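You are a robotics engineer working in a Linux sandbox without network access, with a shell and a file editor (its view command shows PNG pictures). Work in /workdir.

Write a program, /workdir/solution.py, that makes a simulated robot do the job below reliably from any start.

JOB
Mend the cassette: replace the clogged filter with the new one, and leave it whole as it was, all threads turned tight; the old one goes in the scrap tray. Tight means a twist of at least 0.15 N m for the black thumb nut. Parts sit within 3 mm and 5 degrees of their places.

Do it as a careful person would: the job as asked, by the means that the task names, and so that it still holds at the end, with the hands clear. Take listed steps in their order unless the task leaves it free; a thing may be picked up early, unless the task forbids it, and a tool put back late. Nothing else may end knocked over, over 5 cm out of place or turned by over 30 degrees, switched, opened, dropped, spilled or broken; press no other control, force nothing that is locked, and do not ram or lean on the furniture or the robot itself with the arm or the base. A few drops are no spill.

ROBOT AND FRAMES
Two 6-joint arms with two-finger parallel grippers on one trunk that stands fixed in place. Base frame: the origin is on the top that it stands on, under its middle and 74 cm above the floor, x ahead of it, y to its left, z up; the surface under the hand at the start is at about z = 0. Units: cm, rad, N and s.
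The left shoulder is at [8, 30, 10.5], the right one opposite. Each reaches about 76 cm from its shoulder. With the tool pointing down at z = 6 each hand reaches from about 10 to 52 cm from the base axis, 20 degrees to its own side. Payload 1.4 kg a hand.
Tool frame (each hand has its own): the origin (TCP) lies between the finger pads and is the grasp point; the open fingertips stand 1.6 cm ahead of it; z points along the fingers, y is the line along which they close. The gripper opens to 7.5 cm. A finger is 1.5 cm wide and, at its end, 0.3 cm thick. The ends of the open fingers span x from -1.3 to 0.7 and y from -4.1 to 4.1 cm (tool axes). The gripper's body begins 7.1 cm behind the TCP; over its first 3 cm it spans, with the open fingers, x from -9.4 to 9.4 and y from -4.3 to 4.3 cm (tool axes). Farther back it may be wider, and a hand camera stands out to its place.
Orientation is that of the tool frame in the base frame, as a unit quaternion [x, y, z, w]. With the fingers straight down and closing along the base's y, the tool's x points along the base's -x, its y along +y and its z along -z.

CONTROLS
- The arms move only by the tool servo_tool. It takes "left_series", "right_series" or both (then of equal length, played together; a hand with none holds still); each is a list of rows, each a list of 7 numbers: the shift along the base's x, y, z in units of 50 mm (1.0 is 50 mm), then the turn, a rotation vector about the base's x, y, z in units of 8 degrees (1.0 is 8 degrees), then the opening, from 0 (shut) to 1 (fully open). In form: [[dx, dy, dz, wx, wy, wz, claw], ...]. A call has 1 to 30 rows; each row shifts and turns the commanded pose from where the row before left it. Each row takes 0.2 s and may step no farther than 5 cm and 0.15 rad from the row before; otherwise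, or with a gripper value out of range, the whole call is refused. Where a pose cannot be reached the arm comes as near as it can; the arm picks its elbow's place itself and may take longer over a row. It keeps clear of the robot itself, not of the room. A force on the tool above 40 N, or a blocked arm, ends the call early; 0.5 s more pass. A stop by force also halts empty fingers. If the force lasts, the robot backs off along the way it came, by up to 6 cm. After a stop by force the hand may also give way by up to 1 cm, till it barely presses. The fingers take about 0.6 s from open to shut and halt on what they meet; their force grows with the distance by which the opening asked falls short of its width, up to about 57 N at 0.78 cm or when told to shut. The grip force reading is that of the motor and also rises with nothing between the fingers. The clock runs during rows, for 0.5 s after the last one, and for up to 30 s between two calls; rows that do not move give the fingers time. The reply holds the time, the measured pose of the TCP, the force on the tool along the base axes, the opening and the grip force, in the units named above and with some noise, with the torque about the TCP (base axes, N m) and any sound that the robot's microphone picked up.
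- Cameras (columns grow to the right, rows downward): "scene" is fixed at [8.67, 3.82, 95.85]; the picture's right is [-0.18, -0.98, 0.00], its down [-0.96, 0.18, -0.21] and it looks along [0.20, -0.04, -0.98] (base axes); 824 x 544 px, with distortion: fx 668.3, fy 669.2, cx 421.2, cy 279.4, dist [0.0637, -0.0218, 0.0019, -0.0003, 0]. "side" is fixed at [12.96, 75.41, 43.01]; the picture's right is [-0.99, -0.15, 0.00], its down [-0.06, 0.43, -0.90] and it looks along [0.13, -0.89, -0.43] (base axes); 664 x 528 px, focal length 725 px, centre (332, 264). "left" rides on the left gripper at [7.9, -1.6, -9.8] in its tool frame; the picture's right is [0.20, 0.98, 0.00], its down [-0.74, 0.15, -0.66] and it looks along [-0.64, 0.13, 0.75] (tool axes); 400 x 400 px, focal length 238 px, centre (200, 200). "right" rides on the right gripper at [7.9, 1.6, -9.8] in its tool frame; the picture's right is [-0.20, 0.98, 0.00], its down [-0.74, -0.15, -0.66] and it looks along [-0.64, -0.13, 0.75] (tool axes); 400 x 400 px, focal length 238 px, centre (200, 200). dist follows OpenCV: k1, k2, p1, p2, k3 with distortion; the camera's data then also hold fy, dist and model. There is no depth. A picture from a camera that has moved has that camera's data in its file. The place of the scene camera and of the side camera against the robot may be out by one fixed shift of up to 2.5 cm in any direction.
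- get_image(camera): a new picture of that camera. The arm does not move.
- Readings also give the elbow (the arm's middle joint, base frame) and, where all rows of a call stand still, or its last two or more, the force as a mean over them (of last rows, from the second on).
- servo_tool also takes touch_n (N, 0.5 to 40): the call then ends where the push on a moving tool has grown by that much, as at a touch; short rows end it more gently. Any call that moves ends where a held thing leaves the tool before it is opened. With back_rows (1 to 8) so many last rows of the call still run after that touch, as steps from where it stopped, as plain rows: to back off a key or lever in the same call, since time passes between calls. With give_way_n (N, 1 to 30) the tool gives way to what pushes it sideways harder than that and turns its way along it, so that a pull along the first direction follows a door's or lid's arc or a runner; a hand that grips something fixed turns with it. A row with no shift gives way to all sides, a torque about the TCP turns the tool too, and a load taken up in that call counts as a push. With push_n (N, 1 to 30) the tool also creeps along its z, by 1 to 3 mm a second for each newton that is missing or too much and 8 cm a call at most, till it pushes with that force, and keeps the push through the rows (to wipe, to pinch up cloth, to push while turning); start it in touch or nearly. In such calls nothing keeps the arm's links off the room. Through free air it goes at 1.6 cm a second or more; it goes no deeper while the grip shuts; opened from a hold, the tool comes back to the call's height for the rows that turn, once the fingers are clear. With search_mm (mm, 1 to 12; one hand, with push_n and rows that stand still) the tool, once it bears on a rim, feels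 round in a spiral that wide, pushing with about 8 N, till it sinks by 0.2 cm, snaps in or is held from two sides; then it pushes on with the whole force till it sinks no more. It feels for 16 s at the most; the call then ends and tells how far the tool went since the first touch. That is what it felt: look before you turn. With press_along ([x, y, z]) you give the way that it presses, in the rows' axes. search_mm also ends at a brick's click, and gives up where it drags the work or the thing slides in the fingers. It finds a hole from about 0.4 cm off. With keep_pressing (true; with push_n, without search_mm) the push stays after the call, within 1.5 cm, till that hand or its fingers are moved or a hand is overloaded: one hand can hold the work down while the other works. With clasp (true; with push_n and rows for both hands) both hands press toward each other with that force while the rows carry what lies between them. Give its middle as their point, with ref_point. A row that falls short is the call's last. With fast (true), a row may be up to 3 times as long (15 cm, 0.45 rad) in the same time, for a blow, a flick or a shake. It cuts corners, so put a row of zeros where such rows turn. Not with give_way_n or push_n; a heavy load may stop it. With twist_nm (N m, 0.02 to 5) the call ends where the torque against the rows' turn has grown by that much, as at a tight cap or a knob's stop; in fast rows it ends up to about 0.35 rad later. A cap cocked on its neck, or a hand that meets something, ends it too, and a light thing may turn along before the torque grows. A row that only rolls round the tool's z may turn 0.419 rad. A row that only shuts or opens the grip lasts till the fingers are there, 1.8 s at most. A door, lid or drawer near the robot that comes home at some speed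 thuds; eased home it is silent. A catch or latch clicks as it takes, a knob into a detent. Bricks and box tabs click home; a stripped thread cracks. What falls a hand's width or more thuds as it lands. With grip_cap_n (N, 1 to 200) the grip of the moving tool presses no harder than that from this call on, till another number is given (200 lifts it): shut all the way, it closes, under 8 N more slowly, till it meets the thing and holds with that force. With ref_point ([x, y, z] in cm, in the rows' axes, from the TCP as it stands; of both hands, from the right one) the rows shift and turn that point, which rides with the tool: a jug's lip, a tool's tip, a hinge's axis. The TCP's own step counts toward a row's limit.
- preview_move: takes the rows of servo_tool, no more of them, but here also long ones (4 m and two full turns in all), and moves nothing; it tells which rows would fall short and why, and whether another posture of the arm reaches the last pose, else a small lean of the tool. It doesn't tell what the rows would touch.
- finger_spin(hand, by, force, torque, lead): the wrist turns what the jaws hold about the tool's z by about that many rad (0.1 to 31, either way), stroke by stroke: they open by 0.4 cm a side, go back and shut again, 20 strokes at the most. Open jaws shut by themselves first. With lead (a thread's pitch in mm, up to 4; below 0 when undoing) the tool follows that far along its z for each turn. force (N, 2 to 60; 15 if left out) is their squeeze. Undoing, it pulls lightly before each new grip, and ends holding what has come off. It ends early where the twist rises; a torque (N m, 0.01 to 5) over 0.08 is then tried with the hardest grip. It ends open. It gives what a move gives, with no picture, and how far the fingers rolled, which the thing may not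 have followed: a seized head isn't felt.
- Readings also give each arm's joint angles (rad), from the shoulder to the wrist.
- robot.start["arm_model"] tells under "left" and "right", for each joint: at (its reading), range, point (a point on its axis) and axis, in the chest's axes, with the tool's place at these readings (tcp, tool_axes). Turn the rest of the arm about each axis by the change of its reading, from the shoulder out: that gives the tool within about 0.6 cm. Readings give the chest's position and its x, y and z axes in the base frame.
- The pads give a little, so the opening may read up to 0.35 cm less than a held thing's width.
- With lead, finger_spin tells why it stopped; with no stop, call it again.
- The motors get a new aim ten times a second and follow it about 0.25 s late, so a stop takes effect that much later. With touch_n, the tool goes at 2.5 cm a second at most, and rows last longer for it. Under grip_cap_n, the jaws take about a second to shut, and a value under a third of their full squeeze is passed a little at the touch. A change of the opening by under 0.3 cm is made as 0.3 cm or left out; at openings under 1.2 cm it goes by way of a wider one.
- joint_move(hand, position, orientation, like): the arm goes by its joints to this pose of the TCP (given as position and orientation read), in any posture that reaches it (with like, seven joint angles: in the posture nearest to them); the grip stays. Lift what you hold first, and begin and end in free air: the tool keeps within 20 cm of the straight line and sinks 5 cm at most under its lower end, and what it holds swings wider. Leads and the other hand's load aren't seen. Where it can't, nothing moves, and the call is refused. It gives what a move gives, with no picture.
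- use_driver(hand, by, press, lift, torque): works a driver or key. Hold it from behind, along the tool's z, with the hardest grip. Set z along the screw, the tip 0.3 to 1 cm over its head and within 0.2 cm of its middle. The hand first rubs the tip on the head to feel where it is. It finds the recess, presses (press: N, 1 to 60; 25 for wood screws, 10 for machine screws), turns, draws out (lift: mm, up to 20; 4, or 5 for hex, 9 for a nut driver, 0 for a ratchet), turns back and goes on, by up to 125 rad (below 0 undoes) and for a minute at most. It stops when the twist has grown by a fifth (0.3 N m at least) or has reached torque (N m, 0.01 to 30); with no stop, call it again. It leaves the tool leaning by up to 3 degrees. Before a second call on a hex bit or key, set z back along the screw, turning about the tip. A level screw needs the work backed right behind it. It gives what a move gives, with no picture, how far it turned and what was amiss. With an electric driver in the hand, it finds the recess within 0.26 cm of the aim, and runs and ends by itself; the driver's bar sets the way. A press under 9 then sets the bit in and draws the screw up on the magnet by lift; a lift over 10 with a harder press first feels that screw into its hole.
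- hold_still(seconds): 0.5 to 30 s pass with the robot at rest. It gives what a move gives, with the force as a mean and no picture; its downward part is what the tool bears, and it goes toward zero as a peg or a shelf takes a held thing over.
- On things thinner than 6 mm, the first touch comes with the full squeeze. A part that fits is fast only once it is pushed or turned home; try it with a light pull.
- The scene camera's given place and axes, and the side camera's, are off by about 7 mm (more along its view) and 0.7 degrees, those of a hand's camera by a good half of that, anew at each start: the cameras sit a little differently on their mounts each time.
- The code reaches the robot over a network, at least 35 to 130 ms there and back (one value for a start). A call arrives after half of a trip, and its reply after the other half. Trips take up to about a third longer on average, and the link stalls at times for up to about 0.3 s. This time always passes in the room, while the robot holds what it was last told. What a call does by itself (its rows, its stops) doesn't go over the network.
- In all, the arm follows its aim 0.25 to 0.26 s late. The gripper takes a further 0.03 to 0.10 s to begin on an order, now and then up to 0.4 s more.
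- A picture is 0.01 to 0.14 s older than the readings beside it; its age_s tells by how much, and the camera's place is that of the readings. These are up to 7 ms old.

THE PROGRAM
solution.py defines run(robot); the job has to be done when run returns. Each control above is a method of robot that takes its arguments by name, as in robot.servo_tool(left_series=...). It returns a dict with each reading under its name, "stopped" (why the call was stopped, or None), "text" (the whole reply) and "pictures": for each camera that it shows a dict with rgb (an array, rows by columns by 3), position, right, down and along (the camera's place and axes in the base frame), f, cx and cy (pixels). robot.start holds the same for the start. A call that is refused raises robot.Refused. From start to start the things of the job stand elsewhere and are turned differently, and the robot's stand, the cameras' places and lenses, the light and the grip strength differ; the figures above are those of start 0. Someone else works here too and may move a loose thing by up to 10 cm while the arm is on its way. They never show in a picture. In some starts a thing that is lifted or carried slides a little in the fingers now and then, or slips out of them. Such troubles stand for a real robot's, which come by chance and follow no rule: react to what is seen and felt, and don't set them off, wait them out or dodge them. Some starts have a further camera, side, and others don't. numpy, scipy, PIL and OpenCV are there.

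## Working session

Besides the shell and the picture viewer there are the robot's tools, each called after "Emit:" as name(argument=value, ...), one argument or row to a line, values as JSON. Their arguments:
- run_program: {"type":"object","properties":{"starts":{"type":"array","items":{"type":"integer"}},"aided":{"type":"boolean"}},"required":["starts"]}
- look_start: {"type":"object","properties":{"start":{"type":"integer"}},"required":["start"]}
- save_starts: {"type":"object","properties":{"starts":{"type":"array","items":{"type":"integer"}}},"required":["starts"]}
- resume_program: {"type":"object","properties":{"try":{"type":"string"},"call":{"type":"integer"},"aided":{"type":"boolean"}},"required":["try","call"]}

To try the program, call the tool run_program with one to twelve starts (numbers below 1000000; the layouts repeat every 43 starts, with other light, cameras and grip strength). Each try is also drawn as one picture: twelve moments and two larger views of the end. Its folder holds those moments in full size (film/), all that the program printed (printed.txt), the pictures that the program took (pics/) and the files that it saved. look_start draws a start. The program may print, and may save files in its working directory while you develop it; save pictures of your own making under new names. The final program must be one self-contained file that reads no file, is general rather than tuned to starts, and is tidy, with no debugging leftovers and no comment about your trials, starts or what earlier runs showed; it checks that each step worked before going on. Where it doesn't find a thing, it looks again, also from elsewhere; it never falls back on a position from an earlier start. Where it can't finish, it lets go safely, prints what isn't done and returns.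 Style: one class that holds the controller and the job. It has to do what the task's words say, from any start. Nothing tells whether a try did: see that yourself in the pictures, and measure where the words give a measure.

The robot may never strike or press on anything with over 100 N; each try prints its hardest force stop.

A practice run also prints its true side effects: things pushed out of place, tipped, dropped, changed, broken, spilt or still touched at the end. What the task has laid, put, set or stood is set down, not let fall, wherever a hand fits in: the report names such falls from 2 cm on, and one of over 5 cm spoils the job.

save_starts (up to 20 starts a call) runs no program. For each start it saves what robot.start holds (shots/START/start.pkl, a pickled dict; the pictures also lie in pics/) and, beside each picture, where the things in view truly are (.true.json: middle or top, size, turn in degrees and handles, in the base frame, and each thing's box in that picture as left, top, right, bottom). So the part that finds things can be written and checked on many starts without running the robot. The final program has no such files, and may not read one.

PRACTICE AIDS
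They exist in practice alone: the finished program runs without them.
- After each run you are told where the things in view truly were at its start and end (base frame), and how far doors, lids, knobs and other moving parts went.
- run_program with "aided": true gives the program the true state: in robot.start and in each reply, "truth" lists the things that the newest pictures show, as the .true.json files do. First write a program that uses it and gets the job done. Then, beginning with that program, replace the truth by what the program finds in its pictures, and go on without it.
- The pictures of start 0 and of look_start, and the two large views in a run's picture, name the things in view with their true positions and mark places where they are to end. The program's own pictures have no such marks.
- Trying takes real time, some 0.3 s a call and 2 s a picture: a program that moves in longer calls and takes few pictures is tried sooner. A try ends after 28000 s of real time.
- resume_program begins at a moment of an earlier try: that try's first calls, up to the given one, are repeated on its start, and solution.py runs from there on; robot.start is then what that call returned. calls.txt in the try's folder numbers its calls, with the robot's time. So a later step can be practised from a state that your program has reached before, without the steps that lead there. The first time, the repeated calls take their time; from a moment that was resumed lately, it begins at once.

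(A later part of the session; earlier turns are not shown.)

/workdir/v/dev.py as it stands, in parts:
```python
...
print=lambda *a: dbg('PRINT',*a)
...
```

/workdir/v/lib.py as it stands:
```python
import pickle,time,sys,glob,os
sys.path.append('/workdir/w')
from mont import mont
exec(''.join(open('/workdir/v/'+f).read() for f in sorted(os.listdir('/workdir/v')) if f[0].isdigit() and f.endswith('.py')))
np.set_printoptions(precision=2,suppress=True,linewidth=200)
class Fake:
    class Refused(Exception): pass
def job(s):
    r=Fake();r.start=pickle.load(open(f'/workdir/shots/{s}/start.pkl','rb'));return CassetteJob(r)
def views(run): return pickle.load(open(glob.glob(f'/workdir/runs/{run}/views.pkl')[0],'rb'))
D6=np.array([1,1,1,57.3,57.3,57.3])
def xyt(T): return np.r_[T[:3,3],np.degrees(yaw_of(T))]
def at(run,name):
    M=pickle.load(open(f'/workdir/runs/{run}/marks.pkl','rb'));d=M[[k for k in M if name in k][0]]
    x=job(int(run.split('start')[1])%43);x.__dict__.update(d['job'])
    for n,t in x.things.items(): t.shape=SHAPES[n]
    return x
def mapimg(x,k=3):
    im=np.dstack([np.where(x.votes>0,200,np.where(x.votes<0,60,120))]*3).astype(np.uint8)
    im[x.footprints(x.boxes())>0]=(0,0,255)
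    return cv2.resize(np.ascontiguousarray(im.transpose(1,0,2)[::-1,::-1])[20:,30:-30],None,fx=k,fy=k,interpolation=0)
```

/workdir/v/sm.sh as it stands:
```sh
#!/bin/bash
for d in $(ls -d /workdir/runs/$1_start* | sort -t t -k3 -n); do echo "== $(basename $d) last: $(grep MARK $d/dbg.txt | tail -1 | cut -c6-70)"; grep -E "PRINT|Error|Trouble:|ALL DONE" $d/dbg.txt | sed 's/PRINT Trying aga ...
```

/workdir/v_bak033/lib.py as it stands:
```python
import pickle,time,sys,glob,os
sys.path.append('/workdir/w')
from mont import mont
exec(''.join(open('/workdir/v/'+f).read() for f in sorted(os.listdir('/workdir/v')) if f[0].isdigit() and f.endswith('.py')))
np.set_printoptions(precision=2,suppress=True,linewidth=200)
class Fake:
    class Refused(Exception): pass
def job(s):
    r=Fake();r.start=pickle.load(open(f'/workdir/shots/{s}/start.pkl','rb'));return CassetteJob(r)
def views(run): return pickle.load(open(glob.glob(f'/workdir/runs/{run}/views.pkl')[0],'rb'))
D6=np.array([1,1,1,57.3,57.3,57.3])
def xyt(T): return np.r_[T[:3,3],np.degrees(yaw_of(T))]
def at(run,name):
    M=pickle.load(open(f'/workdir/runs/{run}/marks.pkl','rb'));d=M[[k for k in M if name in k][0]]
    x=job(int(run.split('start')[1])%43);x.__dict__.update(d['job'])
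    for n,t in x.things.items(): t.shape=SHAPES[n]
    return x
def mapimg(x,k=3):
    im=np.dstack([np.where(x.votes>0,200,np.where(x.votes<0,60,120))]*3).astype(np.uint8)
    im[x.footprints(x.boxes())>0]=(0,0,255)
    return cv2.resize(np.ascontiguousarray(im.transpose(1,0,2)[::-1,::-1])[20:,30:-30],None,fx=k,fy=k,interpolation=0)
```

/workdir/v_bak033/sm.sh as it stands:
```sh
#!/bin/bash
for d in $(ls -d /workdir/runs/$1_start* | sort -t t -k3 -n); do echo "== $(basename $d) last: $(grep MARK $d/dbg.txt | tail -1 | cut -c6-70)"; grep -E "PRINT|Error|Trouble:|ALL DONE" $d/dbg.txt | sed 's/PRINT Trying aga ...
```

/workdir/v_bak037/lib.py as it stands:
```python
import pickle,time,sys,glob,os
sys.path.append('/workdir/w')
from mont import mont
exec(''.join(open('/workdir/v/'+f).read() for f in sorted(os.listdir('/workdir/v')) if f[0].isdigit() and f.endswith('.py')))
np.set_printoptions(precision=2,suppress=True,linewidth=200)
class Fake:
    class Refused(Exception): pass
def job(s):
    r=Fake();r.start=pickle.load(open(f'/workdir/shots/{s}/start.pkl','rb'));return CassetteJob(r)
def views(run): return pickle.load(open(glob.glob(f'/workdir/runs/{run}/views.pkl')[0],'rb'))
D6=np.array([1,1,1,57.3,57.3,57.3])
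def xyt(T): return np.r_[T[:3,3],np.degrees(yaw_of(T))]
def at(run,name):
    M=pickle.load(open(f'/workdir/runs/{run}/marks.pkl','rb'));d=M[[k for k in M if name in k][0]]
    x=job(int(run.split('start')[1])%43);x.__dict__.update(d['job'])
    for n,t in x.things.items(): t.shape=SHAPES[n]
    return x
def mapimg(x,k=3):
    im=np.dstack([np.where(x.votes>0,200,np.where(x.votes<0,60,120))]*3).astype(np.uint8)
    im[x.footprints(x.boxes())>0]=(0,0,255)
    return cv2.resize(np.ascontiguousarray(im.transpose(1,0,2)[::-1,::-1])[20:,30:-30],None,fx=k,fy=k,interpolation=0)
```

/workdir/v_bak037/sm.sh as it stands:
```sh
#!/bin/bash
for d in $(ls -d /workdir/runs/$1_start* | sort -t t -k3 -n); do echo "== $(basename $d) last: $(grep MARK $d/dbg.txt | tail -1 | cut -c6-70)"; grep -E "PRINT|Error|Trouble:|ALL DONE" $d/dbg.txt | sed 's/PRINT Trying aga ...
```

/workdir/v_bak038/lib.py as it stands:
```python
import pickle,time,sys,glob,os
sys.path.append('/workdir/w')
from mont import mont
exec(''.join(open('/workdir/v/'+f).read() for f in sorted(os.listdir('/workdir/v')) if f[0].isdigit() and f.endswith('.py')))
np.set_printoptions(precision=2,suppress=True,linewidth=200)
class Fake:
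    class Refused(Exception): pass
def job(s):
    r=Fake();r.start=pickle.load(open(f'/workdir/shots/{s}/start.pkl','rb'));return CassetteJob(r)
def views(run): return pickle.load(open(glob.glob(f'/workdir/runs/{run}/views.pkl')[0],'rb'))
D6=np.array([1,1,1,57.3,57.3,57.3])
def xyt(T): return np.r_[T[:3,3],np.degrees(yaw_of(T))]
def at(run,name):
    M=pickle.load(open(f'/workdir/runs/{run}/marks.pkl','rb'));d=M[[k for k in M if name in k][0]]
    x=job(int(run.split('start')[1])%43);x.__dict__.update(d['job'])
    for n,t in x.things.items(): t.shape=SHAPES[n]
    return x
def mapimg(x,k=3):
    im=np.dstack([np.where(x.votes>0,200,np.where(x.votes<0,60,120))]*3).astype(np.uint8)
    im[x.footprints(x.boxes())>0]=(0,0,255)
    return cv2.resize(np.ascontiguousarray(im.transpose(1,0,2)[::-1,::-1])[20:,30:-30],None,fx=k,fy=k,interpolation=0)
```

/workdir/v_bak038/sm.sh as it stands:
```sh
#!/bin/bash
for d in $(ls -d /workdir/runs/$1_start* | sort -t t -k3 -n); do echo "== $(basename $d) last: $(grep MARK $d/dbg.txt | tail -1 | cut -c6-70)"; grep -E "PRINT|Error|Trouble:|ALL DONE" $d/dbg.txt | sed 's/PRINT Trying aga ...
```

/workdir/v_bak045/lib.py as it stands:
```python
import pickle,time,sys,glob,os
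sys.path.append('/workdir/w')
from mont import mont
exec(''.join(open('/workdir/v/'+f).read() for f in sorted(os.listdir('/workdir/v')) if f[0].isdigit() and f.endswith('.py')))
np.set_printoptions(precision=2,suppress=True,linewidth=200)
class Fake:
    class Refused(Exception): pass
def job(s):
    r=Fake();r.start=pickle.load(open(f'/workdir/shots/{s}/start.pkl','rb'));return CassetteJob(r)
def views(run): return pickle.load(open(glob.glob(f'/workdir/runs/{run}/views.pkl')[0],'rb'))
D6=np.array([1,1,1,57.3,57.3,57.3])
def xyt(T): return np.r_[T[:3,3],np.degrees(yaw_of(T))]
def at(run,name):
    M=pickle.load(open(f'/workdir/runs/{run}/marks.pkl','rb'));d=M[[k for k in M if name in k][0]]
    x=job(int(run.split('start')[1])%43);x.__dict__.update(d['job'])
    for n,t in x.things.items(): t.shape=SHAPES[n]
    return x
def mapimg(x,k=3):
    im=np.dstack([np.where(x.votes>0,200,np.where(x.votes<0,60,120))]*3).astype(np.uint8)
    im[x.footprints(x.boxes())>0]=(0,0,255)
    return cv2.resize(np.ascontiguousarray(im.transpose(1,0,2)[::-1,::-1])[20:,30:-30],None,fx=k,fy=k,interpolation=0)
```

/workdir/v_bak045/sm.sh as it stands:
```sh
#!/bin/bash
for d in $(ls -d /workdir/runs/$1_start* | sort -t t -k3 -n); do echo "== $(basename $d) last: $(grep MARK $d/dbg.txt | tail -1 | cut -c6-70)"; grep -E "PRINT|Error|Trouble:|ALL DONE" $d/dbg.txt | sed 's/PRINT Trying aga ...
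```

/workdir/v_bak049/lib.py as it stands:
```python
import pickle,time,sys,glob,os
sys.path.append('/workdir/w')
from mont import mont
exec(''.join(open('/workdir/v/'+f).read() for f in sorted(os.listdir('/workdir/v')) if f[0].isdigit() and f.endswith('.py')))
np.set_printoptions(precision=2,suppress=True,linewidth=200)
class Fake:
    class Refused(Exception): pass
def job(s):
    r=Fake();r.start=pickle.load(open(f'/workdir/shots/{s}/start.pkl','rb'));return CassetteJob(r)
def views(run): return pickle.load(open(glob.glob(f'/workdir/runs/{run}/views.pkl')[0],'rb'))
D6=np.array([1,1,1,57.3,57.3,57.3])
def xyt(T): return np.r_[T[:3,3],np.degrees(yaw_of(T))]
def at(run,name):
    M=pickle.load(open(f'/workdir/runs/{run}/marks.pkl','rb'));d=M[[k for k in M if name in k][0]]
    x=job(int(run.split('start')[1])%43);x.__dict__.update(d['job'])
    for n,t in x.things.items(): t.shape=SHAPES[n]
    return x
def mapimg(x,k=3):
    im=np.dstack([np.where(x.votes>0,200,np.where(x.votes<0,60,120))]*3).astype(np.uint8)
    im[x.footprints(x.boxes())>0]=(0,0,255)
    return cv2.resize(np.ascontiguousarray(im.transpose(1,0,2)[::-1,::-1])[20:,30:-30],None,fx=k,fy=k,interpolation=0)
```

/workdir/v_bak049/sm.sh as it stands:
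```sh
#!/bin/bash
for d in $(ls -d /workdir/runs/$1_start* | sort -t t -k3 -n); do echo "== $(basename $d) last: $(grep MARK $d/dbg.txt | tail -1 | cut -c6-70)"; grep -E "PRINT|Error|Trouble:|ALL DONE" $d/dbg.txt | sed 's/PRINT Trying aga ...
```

Emit:
run_program(
  starts=[99,100,101,102,103,105,106,107,108,110,111,114],
  aided=true,
)

```text
start 99: the program ran to its end; ended at 1439 s after 719 calls; force stops 0; side effects: none; picture: runs/049_start99/film.png
truly, at the start (base frame, cm): cassette frame middle [35.6, 4.2, 2.8], turned -81.0 degrees; carbon pad middle [35.6, 4.2, 0.7], turned -81.0 degrees; new filter middle [14.9, 11.4, 0.8], turned 111.0 degrees; dust screen middle [35.6, 4.2, 3.1], turned -81.0 degrees; grille middle [35.6, 4.2, 3.9], turned -81.0 degrees; black thumb nut middle [34.2, 14.1, 5.0], turned -81.0 degrees; black thumb nut middle [37.1, -5.7, 5.0], turned -81.0 degrees; clogged filter middle [35.6, 4.2, 1.9], turned -81.0 degrees; scrap tray top [36.5, -20.7, 0.4], turned -106.0 degrees; scrap tray middle [36.5, -20.7, 1.4], turned -106.0 degrees; battery lid middle [38.7, 44.2, 1.7], turned -90.0 degrees; black battery middle [31.9, 42.0, 1.5], turned -90.0 degrees; black battery middle [31.9, 46.4, 1.5], turned -90.0 degrees; infrared window middle [25.3, 44.2, 1.4], turned -87.0 degrees; parts board middle [32.9, 49.2, 0.8], turned -90.0 degrees; circuit board middle [35.9, 54.3, 2.1], turned -92.0 degrees
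truly, at the end (base frame, cm): cassette frame middle [35.5, 4.1, 2.8], turned -82.0 degrees; carbon pad middle [35.5, 4.1, 0.7], turned -81.0 degrees; new filter middle [35.5, 4.0, 1.9], turned 98.0 degrees; dust screen middle [35.5, 4.1, 3.1], turned -82.0 degrees; grille middle [35.5, 4.1, 3.9], turned -82.0 degrees; black thumb nut middle [34.1, 14.0, 5.0], turned 177.0 degrees; black thumb nut middle [37.0, -5.8, 5.0], turned 159.0 degrees; clogged filter middle [36.6, -20.6, 1.2], turned 164.0 degrees; scrap tray top [36.5, -20.7, 0.4], turned -106.0 degrees; infrared window middle [25.3, 44.2, 1.4], turned -87.0 degrees; black battery middle [31.9, 42.0, 1.5], turned -90.0 degrees; black battery middle [31.9, 46.4, 1.5], turned -90.0 degrees; parts board middle [32.9, 49.2, 0.8], turned -90.0 degrees; battery lid middle [38.7, 44.2, 1.7], turned -90.0 degrees; key mat middle [26.1, 54.4, 1.2], turned -90.0 degrees; circuit board middle [35.9, 54.3, 2.1], turned -92.0 degrees

start 100: the program ran to its end; ended at 1542 s after 751 calls; force stops 0; side effects: none; picture: runs/049_start100/film.png
truly, at the start (base frame, cm): cassette frame middle [28.7, 0.7, 2.8], turned -147.0 degrees; carbon pad middle [28.7, 0.7, 0.7], turned -147.0 degrees; new filter middle [34.5, 20.7, 0.8], turned 13.0 degrees; dust screen middle [28.7, 0.7, 3.1], turned -147.0 degrees; grille middle [28.7, 0.7, 3.9], turned -147.0 degrees; black thumb nut middle [37.1, 6.1, 5.0], turned -147.0 degrees; black thumb nut middle [20.3, -4.8, 5.0], turned -147.0 degrees; clogged filter middle [28.7, 0.7, 1.9], turned -147.0 degrees; scrap tray top [31.5, -18.0, 0.4], turned -73.0 degrees; scrap tray middle [31.5, -18.0, 1.4], turned -73.0 degrees; battery lid middle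 [38.7, 44.2, 1.7], turned -90.0 degrees; black battery middle [31.9, 42.0, 1.5], turned -90.0 degrees; black battery middle [31.9, 46.4, 1.5], turned -90.0 degrees; infrared window middle [25.3, 44.2, 1.4], turned -87.0 degrees; parts board middle [32.9, 49.2, 0.8], turned -90.0 degrees; circuit board middle [35.9, 54.3, 2.1], turned -92.0 degrees
truly, at the end (base frame, cm): cassette frame middle [28.7, 0.9, 2.8], turned -147.0 degrees; carbon pad middle [28.7, 0.9, 0.7], turned -147.0 degrees; new filter middle [28.7, 0.9, 1.9], turned -147.0 degrees; dust screen middle [28.6, 0.9, 3.1], turned -146.0 degrees; grille middle [28.7, 0.9, 3.9], turned -146.0 degrees; black thumb nut middle [37.0, 6.5, 5.0], turned 77.0 degrees; black thumb nut middle [20.3, -4.6, 5.0], turned 54.0 degrees; clogged filter middle [31.4, -17.9, 1.2], turned -163.0 degrees; scrap tray top [31.5, -18.0, 0.4], turned -73.0 degrees; infrared window middle [25.3, 44.2, 1.4], turned -87.0 degrees; black battery middle [31.9, 42.0, 1.5], turned -90.0 degrees; black battery middle [31.9, 46.4, 1.5], turned -90.0 degrees; parts board middle [32.9, 49.2, 0.8], turned -90.0 degrees; battery lid middle [38.7, 44.2, 1.7], turned -90.0 degrees; key mat middle [26.1, 54.4, 1.2], turned -90.0 degrees; circuit board middle [35.9, 54.3, 2.1], turned -92.0 degrees

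start 101: the program ran to its end; ended at 1499 s after 727 calls; force stops 0; side effects: none; picture: runs/049_start101/film.png
truly, at the start (base frame, cm): cassette frame middle [30.3, -11.8, 2.8], turned -21.0 degrees; new filter middle [21.6, 21.3, 0.8], turned 14.0 degrees; dust screen middle [30.3, -11.8, 3.1], turned -21.0 degrees; grille middle [30.3, -11.8, 3.9], turned -21.0 degrees; black thumb nut middle [21.0, -8.2, 5.0], turned -21.0 degrees; black thumb nut middle [39.6, -15.5, 5.0], turned -21.0 degrees; clogged filter middle [30.3, -11.8, 1.9], turned -21.0 degrees; scrap tray top [28.5, -32.6, 0.4], turned -83.0 degrees; battery lid middle [33.7, 34.2, 1.7], turned -90.0 degrees; scrap tray middle [28.5, -32.6, 1.4], turned -83.0 degrees; black battery middle [26.9, 32.0, 1.5], turned -90.0 degrees; black battery middle [26.9, 36.4, 1.5], turned -90.0 degrees; parts board middle [27.9, 39.2, 0.8], turned -90.0 degrees; circuit board middle [30.9, 44.3, 2.1], turned -92.0 degrees; infrared window middle [20.3, 34.2, 1.4], turned -87.0 degrees; key mat middle [21.1, 44.4, 1.2], turned -90.0 degrees
truly, at the end (base frame, cm): cassette frame middle [30.2, -12.2, 2.8], turned -22.0 degrees; carbon pad middle [30.3, -12.2, 0.7], turned -21.0 degrees; new filter middle [30.3, -12.2, 1.9], turned -22.0 degrees; dust screen middle [30.2, -12.2, 3.1], turned -22.0 degrees; grille middle [30.2, -12.2, 3.9], turned -22.0 degrees; black thumb nut middle [20.9, -8.5, 5.0], turned -47.0 degrees; black thumb nut middle [39.5, -15.9, 5.0], turned -125.0 degrees; clogged filter middle [28.7, -32.3, 1.2], turned -173.0 degrees; scrap tray top [28.5, -32.6, 0.4], turned -83.0 degrees; black battery middle [26.9, 36.4, 1.5], turned -90.0 degrees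; parts board middle [27.9, 39.2, 0.8], turned -90.0 degrees; black battery middle [26.9, 32.0, 1.5], turned -90.0 degrees; infrared window middle [20.3, 34.2, 1.4], turned -87.0 degrees; scrap tray middle [28.5, -32.6, 1.4], turned -83.0 degrees; key mat middle [21.1, 44.4, 1.2], turned -90.0 degrees; circuit board middle [30.9, 44.3, 2.1], turned -92.0 degrees

start 102: the program ran to its end; ended at 1467 s after 723 calls; force stops 0; side effects: none; picture: runs/049_start102/film.png
truly, at the start (base frame, cm): cassette frame middle [15.5, 4.8, 2.8], turned -99.0 degrees; new filter middle [33.4, 2.0, 0.8], turned -90.0 degrees; dust screen middle [15.5, 4.8, 3.1], turned -99.0 degrees; grille middle [15.5, 4.8, 3.9], turned -99.0 degrees; black thumb nut middle [17.1, 14.7, 5.0], turned -99.0 degrees; black thumb nut middle [13.9, -5.0, 5.0], turned -99.0 degrees; scrap tray top [23.4, -20.0, 0.4], turned -83.0 degrees; battery lid middle [33.7, 39.2, 1.7], turned -90.0 degrees; black battery middle [26.9, 37.0, 1.5], turned -90.0 degrees; black battery middle [26.9, 41.4, 1.5], turned -90.0 degrees; scrap tray middle [23.4, -20.0, 1.4], turned -83.0 degrees; parts board middle [27.9, 44.2, 0.8], turned -90.0 degrees; circuit board middle [30.9, 49.3, 2.1], turned -92.0 degrees; infrared window middle [20.3, 39.2, 1.4], turned -87.0 degrees; filter cassette leaflet middle [56.6, -0.7, 13.3], turned -105.0 degrees; remote control leaflet middle [53.3, 61.0, 13.3], turned -90.0 degrees
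truly, at the end (base frame, cm): cassette frame middle [15.7, 4.8, 2.8], turned -98.0 degrees; new filter middle [15.7, 4.8, 1.9], turned -98.0 degrees; dust screen middle [15.7, 4.7, 3.1], turned -98.0 degrees; grille middle [15.7, 4.8, 3.9], turned -98.0 degrees; black thumb nut middle [17.0, 14.7, 5.0], turned 155.0 degrees; black thumb nut middle [14.3, -5.1, 5.0], turned 156.0 degrees; clogged filter middle [23.5, -19.9, 1.2], turned -173.0 degrees; scrap tray top [23.4, -20.0, 0.4], turned -83.0 degrees; black battery middle [26.9, 37.0, 1.5], turned -90.0 degrees; black battery middle [26.9, 41.4, 1.5], turned -90.0 degrees; infrared window middle [20.3, 39.2, 1.4], turned -87.0 degrees; battery lid middle [33.7, 39.2, 1.7], turned -90.0 degrees; parts board middle [27.9, 44.2, 0.8], turned -90.0 degrees; circuit board middle [30.9, 49.3, 2.1], turned -92.0 degrees; key mat middle [21.1, 49.4, 1.2], turned -90.0 degrees; scrap tray middle [23.4, -20.0, 1.4], turned -83.0 degrees

start 103: the program ran to its end; ended at 1581 s after 821 calls; force stops 0; side effects: none; picture: runs/049_start103/film.png
truly, at the start (base frame, cm): cassette frame middle [19.3, -5.8, 2.8], turned -97.0 degrees; new filter middle [31.1, 16.4, 0.8], turned 43.0 degrees; dust screen middle [19.3, -5.8, 3.1], turned -97.0 degrees; grille middle [19.3, -5.8, 3.9], turned -97.0 degrees; black thumb nut middle [20.4, 4.1, 5.0], turned -97.0 degrees; black thumb nut middle [18.1, -15.7, 5.0], turned -97.0 degrees; scrap tray top [37.2, -13.4, 0.4], turned 89.0 degrees; battery lid middle [38.7, 34.2, 1.7], turned -90.0 degrees; black battery middle [31.9, 32.0, 1.5], turned -90.0 degrees; black battery middle [31.9, 36.4, 1.5], turned -90.0 degrees; parts board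 middle [32.9, 39.2, 0.8], turned -90.0 degrees; circuit board middle [35.9, 44.3, 2.1], turned -92.0 degrees; infrared window middle [25.3, 34.2, 1.4], turned -87.0 degrees; scrap tray middle [37.2, -13.4, 1.4], turned 89.0 degrees; key mat middle [26.1, 44.4, 1.2], turned -90.0 degrees; remote control leaflet middle [58.3, 56.0, 13.3], turned -90.0 degrees
truly, at the end (base frame, cm): cassette frame middle [19.4, -5.6, 2.8], turned -98.0 degrees; carbon pad middle [19.4, -5.5, 0.7], turned -98.0 degrees; new filter middle [19.4, -5.5, 1.9], turned -98.0 degrees; dust screen middle [19.4, -5.6, 3.1], turned -98.0 degrees; grille middle [19.4, -5.6, 3.9], turned -98.0 degrees; black thumb nut middle [20.7, 4.3, 5.0], turned -179.0 degrees; black thumb nut middle [18.1, -15.5, 5.0], turned 163.0 degrees; clogged filter middle [37.3, -13.4, 1.2], turned 179.0 degrees; scrap tray top [37.2, -13.4, 0.4], turned 89.0 degrees; infrared window middle [25.3, 34.2, 1.4], turned -87.0 degrees; black battery middle [31.9, 36.4, 1.5], turned -90.0 degrees; key mat middle [26.1, 44.4, 1.2], turned -90.0 degrees; parts board middle [32.9, 39.2, 0.8], turned -90.0 degrees; black battery middle [31.9, 32.0, 1.5], turned -90.0 degrees; circuit board middle [35.9, 44.3, 2.1], turned -92.0 degrees; battery lid middle [38.7, 34.2, 1.7], turned -90.0 degrees

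start 105: the program ran to its end; ended at 1671 s after 804 calls; force stops 0; side effects: none; picture: runs/049_start105/film.png
truly, at the start (base frame, cm): cassette frame middle [42.1, -11.9, 2.8], turned -68.0 degrees; carbon pad middle [42.1, -11.9, 0.7], turned -68.0 degrees; new filter middle [17.5, 11.2, 0.8], turned -55.0 degrees; dust screen middle [42.1, -11.9, 3.1], turned -68.0 degrees; grille middle [42.1, -11.9, 3.9], turned -68.0 degrees; black thumb nut middle [38.3, -2.6, 5.0], turned -68.0 degrees; black thumb nut middle [45.9, -21.1, 5.0], turned -68.0 degrees; clogged filter middle [42.1, -11.9, 1.9], turned -68.0 degrees; scrap tray top [23.6, -22.6, 0.4], turned -157.0 degrees; battery lid middle [38.7, 29.2, 1.7], turned -90.0 degrees; black battery middle [31.9, 31.4, 1.5], turned -90.0 degrees; black battery middle [31.9, 27.0, 1.5], turned -90.0 degrees; parts board middle [32.9, 34.2, 0.8], turned -90.0 degrees; circuit board middle [35.9, 39.3, 2.1], turned -92.0 degrees; infrared window middle [25.3, 29.2, 1.4], turned -87.0 degrees; key mat middle [26.1, 39.4, 1.2], turned -90.0 degrees
truly, at the end (base frame, cm): cassette frame middle [41.5, -11.7, 2.8], turned -68.0 degrees; carbon pad middle [41.6, -11.8, 0.7], turned -68.0 degrees; new filter middle [41.6, -11.8, 1.9], turned -68.0 degrees; dust screen middle [41.5, -11.7, 3.1], turned -69.0 degrees; grille middle [41.6, -11.7, 3.9], turned -68.0 degrees; black thumb nut middle [37.9, -2.4, 5.0], turned 174.0 degrees; black thumb nut middle [45.2, -21.0, 5.0], turned -178.0 degrees; clogged filter middle [23.5, -22.6, 1.2], turned 114.0 degrees; scrap tray top [23.6, -22.6, 0.4], turned -157.0 degrees; key mat middle [26.1, 39.4, 1.2], turned -90.0 degrees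; black battery middle [31.9, 31.4, 1.5], turned -90.0 degrees; infrared window middle [25.3, 29.2, 1.4], turned -87.0 degrees; parts board middle [32.9, 34.2, 0.8], turned -90.0 degrees; circuit board middle [35.9, 39.3, 2.1], turned -92.0 degrees; black battery middle [31.9, 27.0, 1.5], turned -90.0 degrees; battery lid middle [38.7, 29.2, 1.7], turned -90.0 degrees

start 106: the program ran to its end; ended at 841 s after 434 calls; force stops 0; side effects: none; picture: runs/049_start106/film.png
truly, at the start (base frame, cm): cassette frame middle [19.0, -6.4, 2.8], turned -103.0 degrees; new filter middle [30.6, 16.5, 0.8], turned 171.0 degrees; dust screen middle [19.0, -6.4, 3.1], turned -103.0 degrees; grille middle [19.0, -6.4, 3.9], turned -103.0 degrees; black thumb nut middle [21.3, 3.4, 5.0], turned -103.0 degrees; black thumb nut middle [16.7, -16.1, 5.0], turned -103.0 degrees; clogged filter middle [19.0, -6.4, 1.9], turned -103.0 degrees; scrap tray top [28.7, -31.7, 0.4], turned -120.0 degrees; battery lid middle [33.7, 34.2, 1.7], turned -90.0 degrees; scrap tray middle [28.7, -31.7, 1.4], turned -120.0 degrees; black battery middle [26.9, 32.0, 1.5], turned -90.0 degrees; black battery middle [26.9, 36.4, 1.5], turned -90.0 degrees; parts board middle [27.9, 39.2, 0.8], turned -90.0 degrees; circuit board middle [30.9, 44.3, 2.1], turned -92.0 degrees; infrared window middle [20.3, 34.2, 1.4], turned -87.0 degrees; key mat middle [21.1, 44.4, 1.2], turned -90.0 degrees
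truly, at the end (base frame, cm): cassette frame middle [18.3, -0.8, 2.8], turned -100.0 degrees; carbon pad middle [18.2, -0.8, 0.7], turned -100.0 degrees; new filter middle [30.6, 16.5, 0.8], turned 171.0 degrees; dust screen middle [24.7, -1.3, 0.4], turned -98.0 degrees; grille middle [30.2, -6.9, 0.4], turned -101.0 degrees; black thumb nut middle [37.0, 24.3, 0.7], turned -162.0 degrees; black thumb nut middle [22.3, -42.9, 0.7], turned -168.0 degrees; clogged filter middle [18.2, -0.7, 1.9], turned -100.0 degrees; scrap tray top [28.7, -31.7, 0.4], turned -120.0 degrees; black battery middle [26.9, 36.4, 1.5], turned -90.0 degrees; infrared window middle [20.3, 34.2, 1.4], turned -87.0 degrees; parts board middle [27.9, 39.2, 0.8], turned -90.0 degrees; black battery middle [26.9, 32.0, 1.5], turned -90.0 degrees; key mat middle [21.1, 44.4, 1.2], turned -90.0 degrees; circuit board middle [30.9, 44.3, 2.1], turned -92.0 degrees; battery lid middle [33.7, 34.2, 1.7], turned -90.0 degrees

start 107: the program ran to its end; ended at 1697 s after 856 calls; force stops 0; side effects: none; picture: runs/049_start107/film.png
truly, at the start (base frame, cm): cassette frame middle [23.6, 14.6, 2.8], turned -45.0 degrees; carbon pad middle [23.6, 14.6, 0.7], turned -45.0 degrees; new filter middle [27.7, 31.5, 0.8], turned -17.0 degrees; dust screen middle [23.6, 14.6, 3.1], turned -45.0 degrees; grille middle [23.6, 14.6, 3.9], turned -45.0 degrees; black thumb nut middle [16.5, 21.7, 5.0], turned -45.0 degrees; black thumb nut middle [30.6, 7.5, 5.0], turned -45.0 degrees; clogged filter middle [23.6, 14.6, 1.9], turned -45.0 degrees; scrap tray top [28.9, -10.1, 0.4], turned -89.0 degrees; black battery middle [31.9, 42.0, 1.5], turned -90.0 degrees; battery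 lid middle [38.7, 44.2, 1.7], turned -90.0 degrees; parts board middle [32.9, 49.2, 0.8], turned -90.0 degrees; scrap tray middle [28.9, -10.1, 1.4], turned -89.0 degrees; filter cassette leaflet middle [58.3, 5.6, 13.3], turned -81.0 degrees; key mat middle [26.1, 54.4, 1.2], turned -90.0 degrees; remote control leaflet middle [58.3, 66.0, 13.3], turned -90.0 degrees
truly, at the end (base frame, cm): cassette frame middle [23.8, 14.2, 2.8], turned -46.0 degrees; carbon pad middle [23.9, 14.2, 0.7], turned -46.0 degrees; new filter middle [23.8, 14.2, 1.9], turned 134.0 degrees; dust screen middle [23.8, 14.2, 3.1], turned -46.0 degrees; grille middle [23.8, 14.2, 3.9], turned -46.0 degrees; black thumb nut middle [16.9, 21.4, 5.0], turned -79.0 degrees; black thumb nut middle [30.7, 7.0, 5.0], turned -153.0 degrees; clogged filter middle [28.9, -10.1, 1.2], turned -179.0 degrees; scrap tray top [28.9, -10.1, 0.4], turned -89.0 degrees; infrared window middle [25.3, 44.2, 1.4], turned -87.0 degrees; black battery middle [31.9, 42.0, 1.5], turned -90.0 degrees; black battery middle [31.9, 46.4, 1.5], turned -90.0 degrees; parts board middle [32.9, 49.2, 0.8], turned -90.0 degrees; battery lid middle [38.7, 44.2, 1.7], turned -90.0 degrees; key mat middle [26.1, 54.4, 1.2], turned -90.0 degrees; circuit board middle [35.9, 54.3, 2.1], turned -92.0 degrees

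start 108: the program ran to its end; ended at 1477 s after 723 calls; force stops 0; side effects: none; picture: runs/049_start108/film.png
truly, at the start (base frame, cm): cassette frame middle [31.6, -6.1, 2.8], turned -17.0 degrees; carbon pad middle [31.6, -6.1, 0.7], turned -17.0 degrees; new filter middle [38.2, 11.6, 0.8], turned -54.0 degrees; dust screen middle [31.6, -6.1, 3.1], turned -17.0 degrees; grille middle [31.6, -6.1, 3.9], turned -17.0 degrees; black thumb nut middle [22.0, -3.2, 5.0], turned -17.0 degrees; black thumb nut middle [41.1, -9.0, 5.0], turned -17.0 degrees; clogged filter middle [31.6, -6.1, 1.9], turned -17.0 degrees; scrap tray top [25.8, -26.0, 0.4], turned -56.0 degrees; battery lid middle [38.7, 39.2, 1.7], turned -90.0 degrees; black battery middle [31.9, 37.0, 1.5], turned -90.0 degrees; black battery middle [31.9, 41.4, 1.5], turned -90.0 degrees; scrap tray middle [25.8, -26.0, 1.4], turned -56.0 degrees; parts board middle [32.9, 44.2, 0.8], turned -90.0 degrees; infrared window middle [25.3, 39.2, 1.4], turned -87.0 degrees; circuit board middle [35.9, 49.3, 2.1], turned -92.0 degrees
truly, at the end (base frame, cm): cassette frame middle [31.4, -6.5, 2.8], turned -18.0 degrees; carbon pad middle [31.4, -6.5, 0.7], turned -18.0 degrees; new filter middle [31.4, -6.5, 1.9], turned -18.0 degrees; dust screen middle [31.4, -6.5, 3.1], turned -18.0 degrees; grille middle [31.4, -6.5, 3.9], turned -18.0 degrees; black thumb nut middle [21.9, -3.4, 5.0], turned -57.0 degrees; black thumb nut middle [40.9, -9.7, 5.0], turned 145.0 degrees; clogged filter middle [25.5, -25.6, 1.2], turned -146.0 degrees; scrap tray top [25.8, -26.0, 0.4], turned -56.0 degrees; infrared window middle [25.3, 39.2, 1.4], turned -87.0 degrees; black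 battery middle [31.9, 37.0, 1.5], turned -90.0 degrees; key mat middle [26.1, 49.4, 1.2], turned -90.0 degrees; parts board middle [32.9, 44.2, 0.8], turned -90.0 degrees; scrap tray middle [25.8, -26.0, 1.4], turned -56.0 degrees; battery lid middle [38.7, 39.2, 1.7], turned -90.0 degrees; circuit board middle [35.9, 49.3, 2.1], turned -92.0 degrees

start 110: the program ran to its end; ended at 1451 s after 711 calls; force stops 0; side effects: none; picture: runs/049_start110/film.png
truly, at the start (base frame, cm): cassette frame middle [35.5, 11.0, 2.8], turned -88.0 degrees; carbon pad middle [35.5, 11.0, 0.7], turned -88.0 degrees; new filter middle [19.6, 8.1, 0.8], turned -158.0 degrees; dust screen middle [35.5, 11.0, 3.1], turned -88.0 degrees; grille middle [35.5, 11.0, 3.9], turned -88.0 degrees; black thumb nut middle [35.2, 21.0, 5.0], turned -88.0 degrees; black thumb nut middle [35.8, 1.0, 5.0], turned -88.0 degrees; clogged filter middle [35.5, 11.0, 1.9], turned -88.0 degrees; scrap tray top [31.8, -14.4, 0.4], turned 90.0 degrees; battery lid middle [38.7, 39.2, 1.7], turned -90.0 degrees; black battery middle [31.9, 37.0, 1.5], turned -90.0 degrees; black battery middle [31.9, 41.4, 1.5], turned -90.0 degrees; parts board middle [32.9, 44.2, 0.8], turned -90.0 degrees; scrap tray middle [31.8, -14.4, 1.4], turned 90.0 degrees; circuit board middle [35.9, 49.3, 2.1], turned -92.0 degrees; key mat middle [26.1, 49.4, 1.2], turned -90.0 degrees
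truly, at the end (base frame, cm): cassette frame middle [35.0, 10.7, 2.8], turned -89.0 degrees; carbon pad middle [35.0, 10.7, 0.7], turned -89.0 degrees; new filter middle [35.0, 10.7, 1.9], turned 91.0 degrees; dust screen middle [35.0, 10.8, 3.1], turned -89.0 degrees; grille middle [35.0, 10.8, 3.9], turned -89.0 degrees; black thumb nut middle [34.8, 20.7, 5.0], turned -108.0 degrees; black thumb nut middle [35.2, 0.7, 5.0], turned 156.0 degrees; clogged filter middle [31.8, -14.4, 1.2], turned -179.0 degrees; scrap tray top [31.8, -14.4, 0.4], turned 90.0 degrees; infrared window middle [25.3, 39.2, 1.4], turned -87.0 degrees; black battery middle [31.9, 37.0, 1.5], turned -90.0 degrees; black battery middle [31.9, 41.4, 1.5], turned -90.0 degrees; parts board middle [32.9, 44.2, 0.8], turned -90.0 degrees; battery lid middle [38.7, 39.2, 1.7], turned -90.0 degrees; scrap tray middle [31.8, -14.4, 1.4], turned 90.0 degrees; remote control leaflet middle [58.3, 61.0, 13.3], turned -90.0 degrees

start 111: the program ran to its end; ended at 1189 s after 534 calls; force stops 0; side effects: none; picture: runs/049_start111/film.png
truly, at the start (base frame, cm): cassette frame middle [30.2, -5.8, 2.8], turned -15.0 degrees; carbon pad middle [30.2, -5.8, 0.7], turned -15.0 degrees; new filter middle [19.7, 19.9, 0.8], turned 123.0 degrees; dust screen middle [30.2, -5.8, 3.1], turned -15.0 degrees; grille middle [30.2, -5.8, 3.9], turned -15.0 degrees; black thumb nut middle [20.5, -3.3, 5.0], turned -15.0 degrees; black thumb nut middle [39.9, -8.4, 5.0], turned -15.0 degrees; clogged filter middle [30.2, -5.8, 1.9], turned -15.0 degrees; scrap tray top [40.2, -27.0, 0.4], turned -73.0 degrees; scrap tray middle [40.2, -27.0, 1.4], turned -73.0 degrees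; battery lid middle [38.7, 39.2, 1.7], turned -90.0 degrees; black battery middle [31.9, 37.0, 1.5], turned -90.0 degrees; black battery middle [31.9, 41.4, 1.5], turned -90.0 degrees; parts board middle [32.9, 44.2, 0.8], turned -90.0 degrees; infrared window middle [25.3, 39.2, 1.4], turned -87.0 degrees; circuit board middle [35.9, 49.3, 2.1], turned -92.0 degrees
truly, at the end (base frame, cm): cassette frame middle [27.7, 1.4, 2.8], turned -72.0 degrees; carbon pad middle [27.7, 1.3, 0.7], turned -72.0 degrees; new filter middle [26.0, 19.0, 0.8], turned 128.0 degrees; dust screen middle [23.6, 2.6, 2.8], turned -73.0 degrees; grille middle [18.2, 9.1, 0.4], turned -73.0 degrees; black thumb nut middle [37.6, 28.6, 0.7], turned -144.0 degrees; black thumb nut middle [25.6, -38.6, 0.7], turned -146.0 degrees; clogged filter middle [27.7, 1.3, 1.9], turned -72.0 degrees; scrap tray top [40.2, -27.0, 0.4], turned -73.0 degrees; scrap tray middle [40.2, -27.0, 1.4], turned -73.0 degrees; black battery middle [31.9, 37.0, 1.5], turned -90.0 degrees; filter cassette leaflet middle [64.7, 9.2, 13.3], turned -87.0 degrees; battery lid middle [38.7, 39.2, 1.7], turned -90.0 degrees; infrared window middle [25.3, 39.2, 1.4], turned -87.0 degrees; black battery middle [31.9, 41.4, 1.5], turned -90.0 degrees; parts board middle [32.9, 44.2, 0.8], turned -90.0 degrees

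start 114: the program ran to its end; ended at 1456 s after 729 calls; force stops 0; side effects: none; picture: runs/049_start114/film.png
truly, at the start (base frame, cm): cassette frame middle [18.7, -1.2, 2.8], turned -35.0 degrees; new filter middle [25.3, 22.8, 0.8], turned 16.0 degrees; dust screen middle [18.7, -1.2, 3.1], turned -35.0 degrees; grille middle [18.7, -1.2, 3.9], turned -35.0 degrees; black thumb nut middle [10.5, 4.6, 5.0], turned -35.0 degrees; black thumb nut middle [26.8, -7.0, 5.0], turned -35.0 degrees; clogged filter middle [18.7, -1.2, 1.9], turned -35.0 degrees; scrap tray top [25.2, -21.3, 0.4], turned -100.0 degrees; scrap tray middle [25.2, -21.3, 1.4], turned -100.0 degrees; battery lid middle [28.7, 44.2, 1.7], turned -90.0 degrees; black battery middle [21.9, 42.0, 1.5], turned -90.0 degrees; black battery middle [21.9, 46.4, 1.5], turned -90.0 degrees; parts board middle [22.9, 49.2, 0.8], turned -90.0 degrees; filter cassette leaflet middle [53.4, 3.1, 13.3], turned -91.0 degrees; circuit board middle [25.9, 54.3, 2.1], turned -92.0 degrees; infrared window middle [15.3, 44.2, 1.4], turned -87.0 degrees
truly, at the end (base frame, cm): cassette frame middle [18.7, -1.2, 2.8], turned -36.0 degrees; new filter middle [18.7, -1.2, 1.9], turned -36.0 degrees; dust screen middle [18.8, -1.2, 3.1], turned -36.0 degrees; grille middle [18.8, -1.2, 3.9], turned -36.0 degrees; black thumb nut middle [10.7, 4.7, 5.0], turned -100.0 degrees; black thumb nut middle [26.8, -7.1, 5.0], turned -139.0 degrees; clogged filter middle [25.4, -21.3, 1.2], turned 170.0 degrees; scrap tray top [25.2, -21.3, 0.4], turned -100.0 degrees; black battery middle [21.9, 42.0, 1.5], turned -90.0 degrees; battery lid middle [28.7, 44.2, 1.7], turned -90.0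 degrees; black battery middle [21.9, 46.4, 1.5], turned -90.0 degrees; infrared window middle [15.3, 44.2, 1.4], turned -87.0 degrees; parts board middle [22.9, 49.2, 0.8], turned -90.0 degrees; scrap tray middle [25.2, -21.3, 1.4], turned -100.0 degrees; circuit board middle [25.9, 54.3, 2.1], turned -92.0 degrees; key mat middle [16.1, 54.4, 1.2], turned -90.0 degrees
```

```bash
cd /workdir/v; ./sm.sh 049 130 9; cd ..; grep -H '!!' runs/049*/dbg.txt | grep -v "torque grew\|left the tool" | cut -c1-220
```

```text
== 049_start99 last: put the cassette back in its place call 718 t 1434.10 cpu 28.65 0
      1 ALL DONE
== 049_start100 last: put the cassette back in its place call 750 t 1536.50 cpu 32.98 0
      1 the left hand did not get its grip.
      1 the new filter was not where it had been.
      1 ALL DONE
== 049_start101 last: put the cassette back in its place call 726 t 1494.70 cpu 33.85 0
      1 the left hand did not get its grip.
      1 ALL DONE
== 049_start102 last: put the cassette back in its place call 722 t 1462.40 cpu 31.56 0
      1 ALL DONE
== 049_start103 last: put the cassette back in its place call 820 t 1576.30 cpu 31.24 0
      1 ALL DONE
== 049_start105 last: put the cassette back in its place call 803 t 1665.20 cpu 45.00 0
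      1 the screen slipped out of the right hand.
      1 the grille slipped out of the right hand.
      1 ALL DONE
== 049_start106 last: take off the grille call 333 t 672.60 cpu 18.15 08:03:24
      1 the screen slipped out of the right hand.
      1 something is in the way of the right hand.
      1 the right hand did not get its grip.
      2 the left hand did not get its grip.
      1 the right hand did not get its grip.
      1 <run_path>.Trouble: the right hand did not get its grip
== 049_start107 last: put the cassette back in its place call 855 t 1693.30 cpu 50.43 0
      1 the right hand did not get its grip.
      1 the new filter slipped out of the left hand.
      2 the left hand did not get its grip.
      1 the new filter did not go home.
      1 the grille slipped out of the left hand.
      1 ALL DONE
== 049_start108 last: put the cassette back in its place call 722 t 1471.80 cpu 34.15 0
      1 ALL DONE
== 049_start110 last: put the cassette back in its place call 710 t 1446.60 cpu 35.65 0
      1 ALL DONE
== 049_start111 last: take off the grille call 313 t 647.40 cpu 18.05 08:02:01
      1 something is under the grille.
      1 the screen slipped out of the right hand.
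      2 the right hand did not get its grip.
      2 the left hand did not get its grip.
      1 the screen was not where it had been.
      1 <run_path>.Trouble: the left hand did not arrive (it lags behind)
== 049_start114 last: put the cassette back in its place call 728 t 1450.50 cpu 37.76 0
      1 the grille slipped out of the left hand.
      1 ALL DONE
runs/049_start100/dbg.txt:   !! 590 1216.60 {'left hand out of reach, approached as far as the arm can': "row 1 (row 1: the arm can't take that pose from this posture; short by 0.0 cm and 0.07 rad)"}
runs/049_start105/dbg.txt:   !! 642 1305.80 {'left hand out of reach, approached as far as the arm can': "row 1 (row 1: the arm can't take that pose from this posture; short by 0.0 cm and 0.087 rad)"}
```

```bash
cd /workdir/runs; awk '/MARK take off the grille/{f=1} /Traceback/{f=0} f' 049_start106/dbg.txt | grep -v "learn\|locate\|recognise\|^park\|take screen" | cut -c1-130 | head -62
```

```text
MARK take off the grille call 333 t 672.60 cpu 18.15 08:03:24
 parking_place screen .. .. 2.40 .. -> None
  grasp right [  19.43   -0.96    4.5  -100.69] 5.60 20 @ 336 676.10
   settle right [  19.43   -0.96    6.   -100.69] 0.20 -> 0.15
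   descend right [  19.43   -0.96    4.5  -100.69] 0.40 -> 0.00
   settle right [  19.43   -0.96    4.5  -100.69] 0.15 -> 0.09
    grasp 54 [ 0.08  0.    0.08 -0.01 -0.03  0.02]
   !! 346 694.00 {'stopped': 'stopped in row 4 (right hand): the held thing left the tool; the commanded pose is now the measured 
PRINT Trying again: the screen slipped out of the right hand.
find screen @ 350 699.30
 parking_place screen .. .. 2.40 .. -> None
  grasp right [ 25.58  -1.43   1.59 -98.79] 5.60 20 @ 357 710.40
PRINT Trying again: something is in the way of the right hand.
 parking_place screen .. .. 2.40 .. -> None
  grasp right [ 25.58  -1.44   1.6  -98.71] 5.60 20 @ 368 725.50
   settle right [ 25.58  -1.44   3.1  -98.71] 0.20 -> 0.16
   descend right [ 25.58  -1.44   1.9  -98.71] 0.40 -> 0.60
PRINT Trying again: the right hand did not get its grip.
 parking_place screen .. .. 2.40 .. -> None
  grasp left [25.61 -1.43  1.63 81.34] 5.60 20 @ 386 760.80
   settle left [25.61 -1.43  3.13 81.34] 0.20 -> 0.16
   descend left [25.61 -1.43  1.93 81.34] 0.40 -> 0.58
PRINT Trying again: the left hand did not get its grip.
 parking_place screen .. .. 2.40 .. -> None
  grasp left [25.6  -1.44  1.63 81.35] 5.60 20 @ 398 778.50
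   settle left [25.6  -1.44  3.13 81.35] 0.20 -> 0.13
   descend left [25.6  -1.44  1.93 81.35] 0.40 -> 0.53
PRINT Trying again: the left hand did not get its grip.
 parking_place screen .. .. 2.40 .. -> None
  grasp right [ 25.6   -1.43   1.69 -98.69] 5.60 20 @ 412 805.80
   settle right [ 25.6   -1.43   3.19 -98.69] 0.20 -> 0.09
   descend right [ 25.6   -1.43   1.99 -98.69] 0.40 -> 0.57
PRINT Trying again: the right hand did not get its grip.
 parking_place screen .. .. 2.40 .. -> None
  grasp right [ 25.6   -1.44   1.69 -98.68] 5.60 20 @ 424 823.50
   settle right [ 25.6   -1.44   3.19 -98.68] 0.20 -> 0.07
   descend right [ 25.6   -1.44   1.99 -98.68] 0.40 -> 0.55
```

```bash
cd /workdir/runs; awk '/MARK take off the grille/{f=1} /Traceback/{f=0} f' 049_start111/dbg.txt | grep -v "learn\|locate\|recognise\|^park\|take screen\|settle" | cut -c1-130 | head -50; cd ../v; cat > t53.py <<'EOF'
from lib import *
V=views(sys.argv[1]);ids=[int(a) for a in sys.argv[2:]]
ims=[]
for i in ids:
    v=V[i];im=np.ascontiguousarray(v['picture']['rgb'][...,::-1]).copy();cv2.putText(im,'%d n%d %s'%(i,v['n'],v['hand']),(5,15),0,.5,(0,255,255),1);ims.append(im)
    print(i,v['n'],[(k[:6],t['centre'],t['yaw'],t['tilt']) for k,t in v['truth'].items() if k in('dust screen','cassette frame','grille')])
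while len(ims)%3: ims.append(ims[0]*0)
cv2.imwrite('/tmp/o.png',np.vstack([np.hstack(ims[i:i+3]) for i in range(0,len(ims),3)]))
EOF
python3 -c "
from lib import *
for r in ('049_start106','049_start111'): print([(i,v['n']) for i,v in enumerate(views(r)) if v['n']>305])"
```

```text
MARK take off the grille call 313 t 647.40 cpu 18.05 08:02:01
 parking_place screen .. .. 2.40 .. -> None
  grasp right [ 26.92  -3.05   4.5  -70.86] 5.60 20 @ 317 658.60
   descend right [ 26.92  -3.05   4.5  -70.86] 0.40 -> 0.13
    grasp 54 [ 0.14  0.   -0.12  0.09 -0.22 -0.29]
    grasp 55 [ 0.04 -0.01 -0.   -0.05  0.07  0.07]
 set_down right [ 16.98  -3.02   0.8  -71.8 ] @ 330 680.80
   !! 332 687.50 {'stopped': 'stopped in row 19 (right hand): the held thing left the tool; the commanded pose is now the measured
PRINT Trying again: the screen slipped out of the right hand.
find screen @ 336 692.70
 parking_place screen .. .. 2.40 .. -> None
  grasp right [ 21.76  -3.4    3.13 -70.5 ] 5.60 20 @ 345 709.70
   descend right [ 21.76  -3.4    3.13 -70.5 ] 0.40 -> 1.15
PRINT Trying again: the right hand did not get its grip.
 parking_place screen .. .. 2.40 .. -> None
  find screen right @ 358 727.70
   search screen .. @ 377 783.90
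  grasp right [ 22.02  -3.29   3.2  -70.58] 5.60 20 @ 388 819.70
   descend right [ 22.02  -3.29   3.2  -70.58] 0.40 -> 1.18
PRINT Trying again: the right hand did not get its grip.
 parking_place screen .. .. 2.40 .. -> None
  find screen left @ 406 856.60
   search screen .. @ 423 912.20
  grasp left [ 22.3   -3.16   3.21 109.06] 5.60 20 @ 492 1102.10
   descend left [ 22.3   -3.16   3.21 109.06] 0.40 -> 1.34
PRINT Trying again: the left hand did not get its grip.
 parking_place screen .. .. 2.40 .. -> None
  grasp left [ 22.29  -3.17   3.2  109.01] 5.60 20 @ 505 1122.00
   descend left [ 22.29  -3.17   3.2  109.01] 0.40 -> 1.34
PRINT Trying again: the left hand did not get its grip.
 parking_place screen .. .. 2.40 .. -> None
PRINT Trying again: the screen was not where it had been.
 parking_place screen .. .. 2.40 .. -> None
  find screen left @ 527 1172.30
[(49, 312), (50, 321), (51, 324), (52, 326), (53, 336), (54, 345), (55, 352), (56, 354), (57, 357), (58, 368), (59, 386), (60, 398), (61, 412), (62, 424)]
[(52, 306), (53, 317), (54, 327), (55, 330), (56, 338), (57, 340), (58, 342), (59, 345), (60, 358), (61, 362), (62, 364), (63, 366), (64, 369), (65, 373), (66, 375), (67, 377), (68, 379), (69, 381), (70, 384), (71, 386), (72, 388), (73, 406), (74, 408), (75, 410), (76, 413), (77, 416), (78, 418), (79, 420), (80, 423), (81, 425), (82, 427), (83, 429), (84, 431), (85, 433), (86, 435), (87, 437), (88, 439), (89, 442), (90, 444), (91, 446), (92, 448), (93, 450), (94, 452), (95, 454), (96, 456), (97, 458), (98, 461), (99, 463), (100, 465), (101, 468), (102, 471), (103, 473), (104, 475), (105, 478), (106, 480), (107, 484), (108, 488), (109, 492), (110, 505), (111, 521), (112, 527), (113, 531)]
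```

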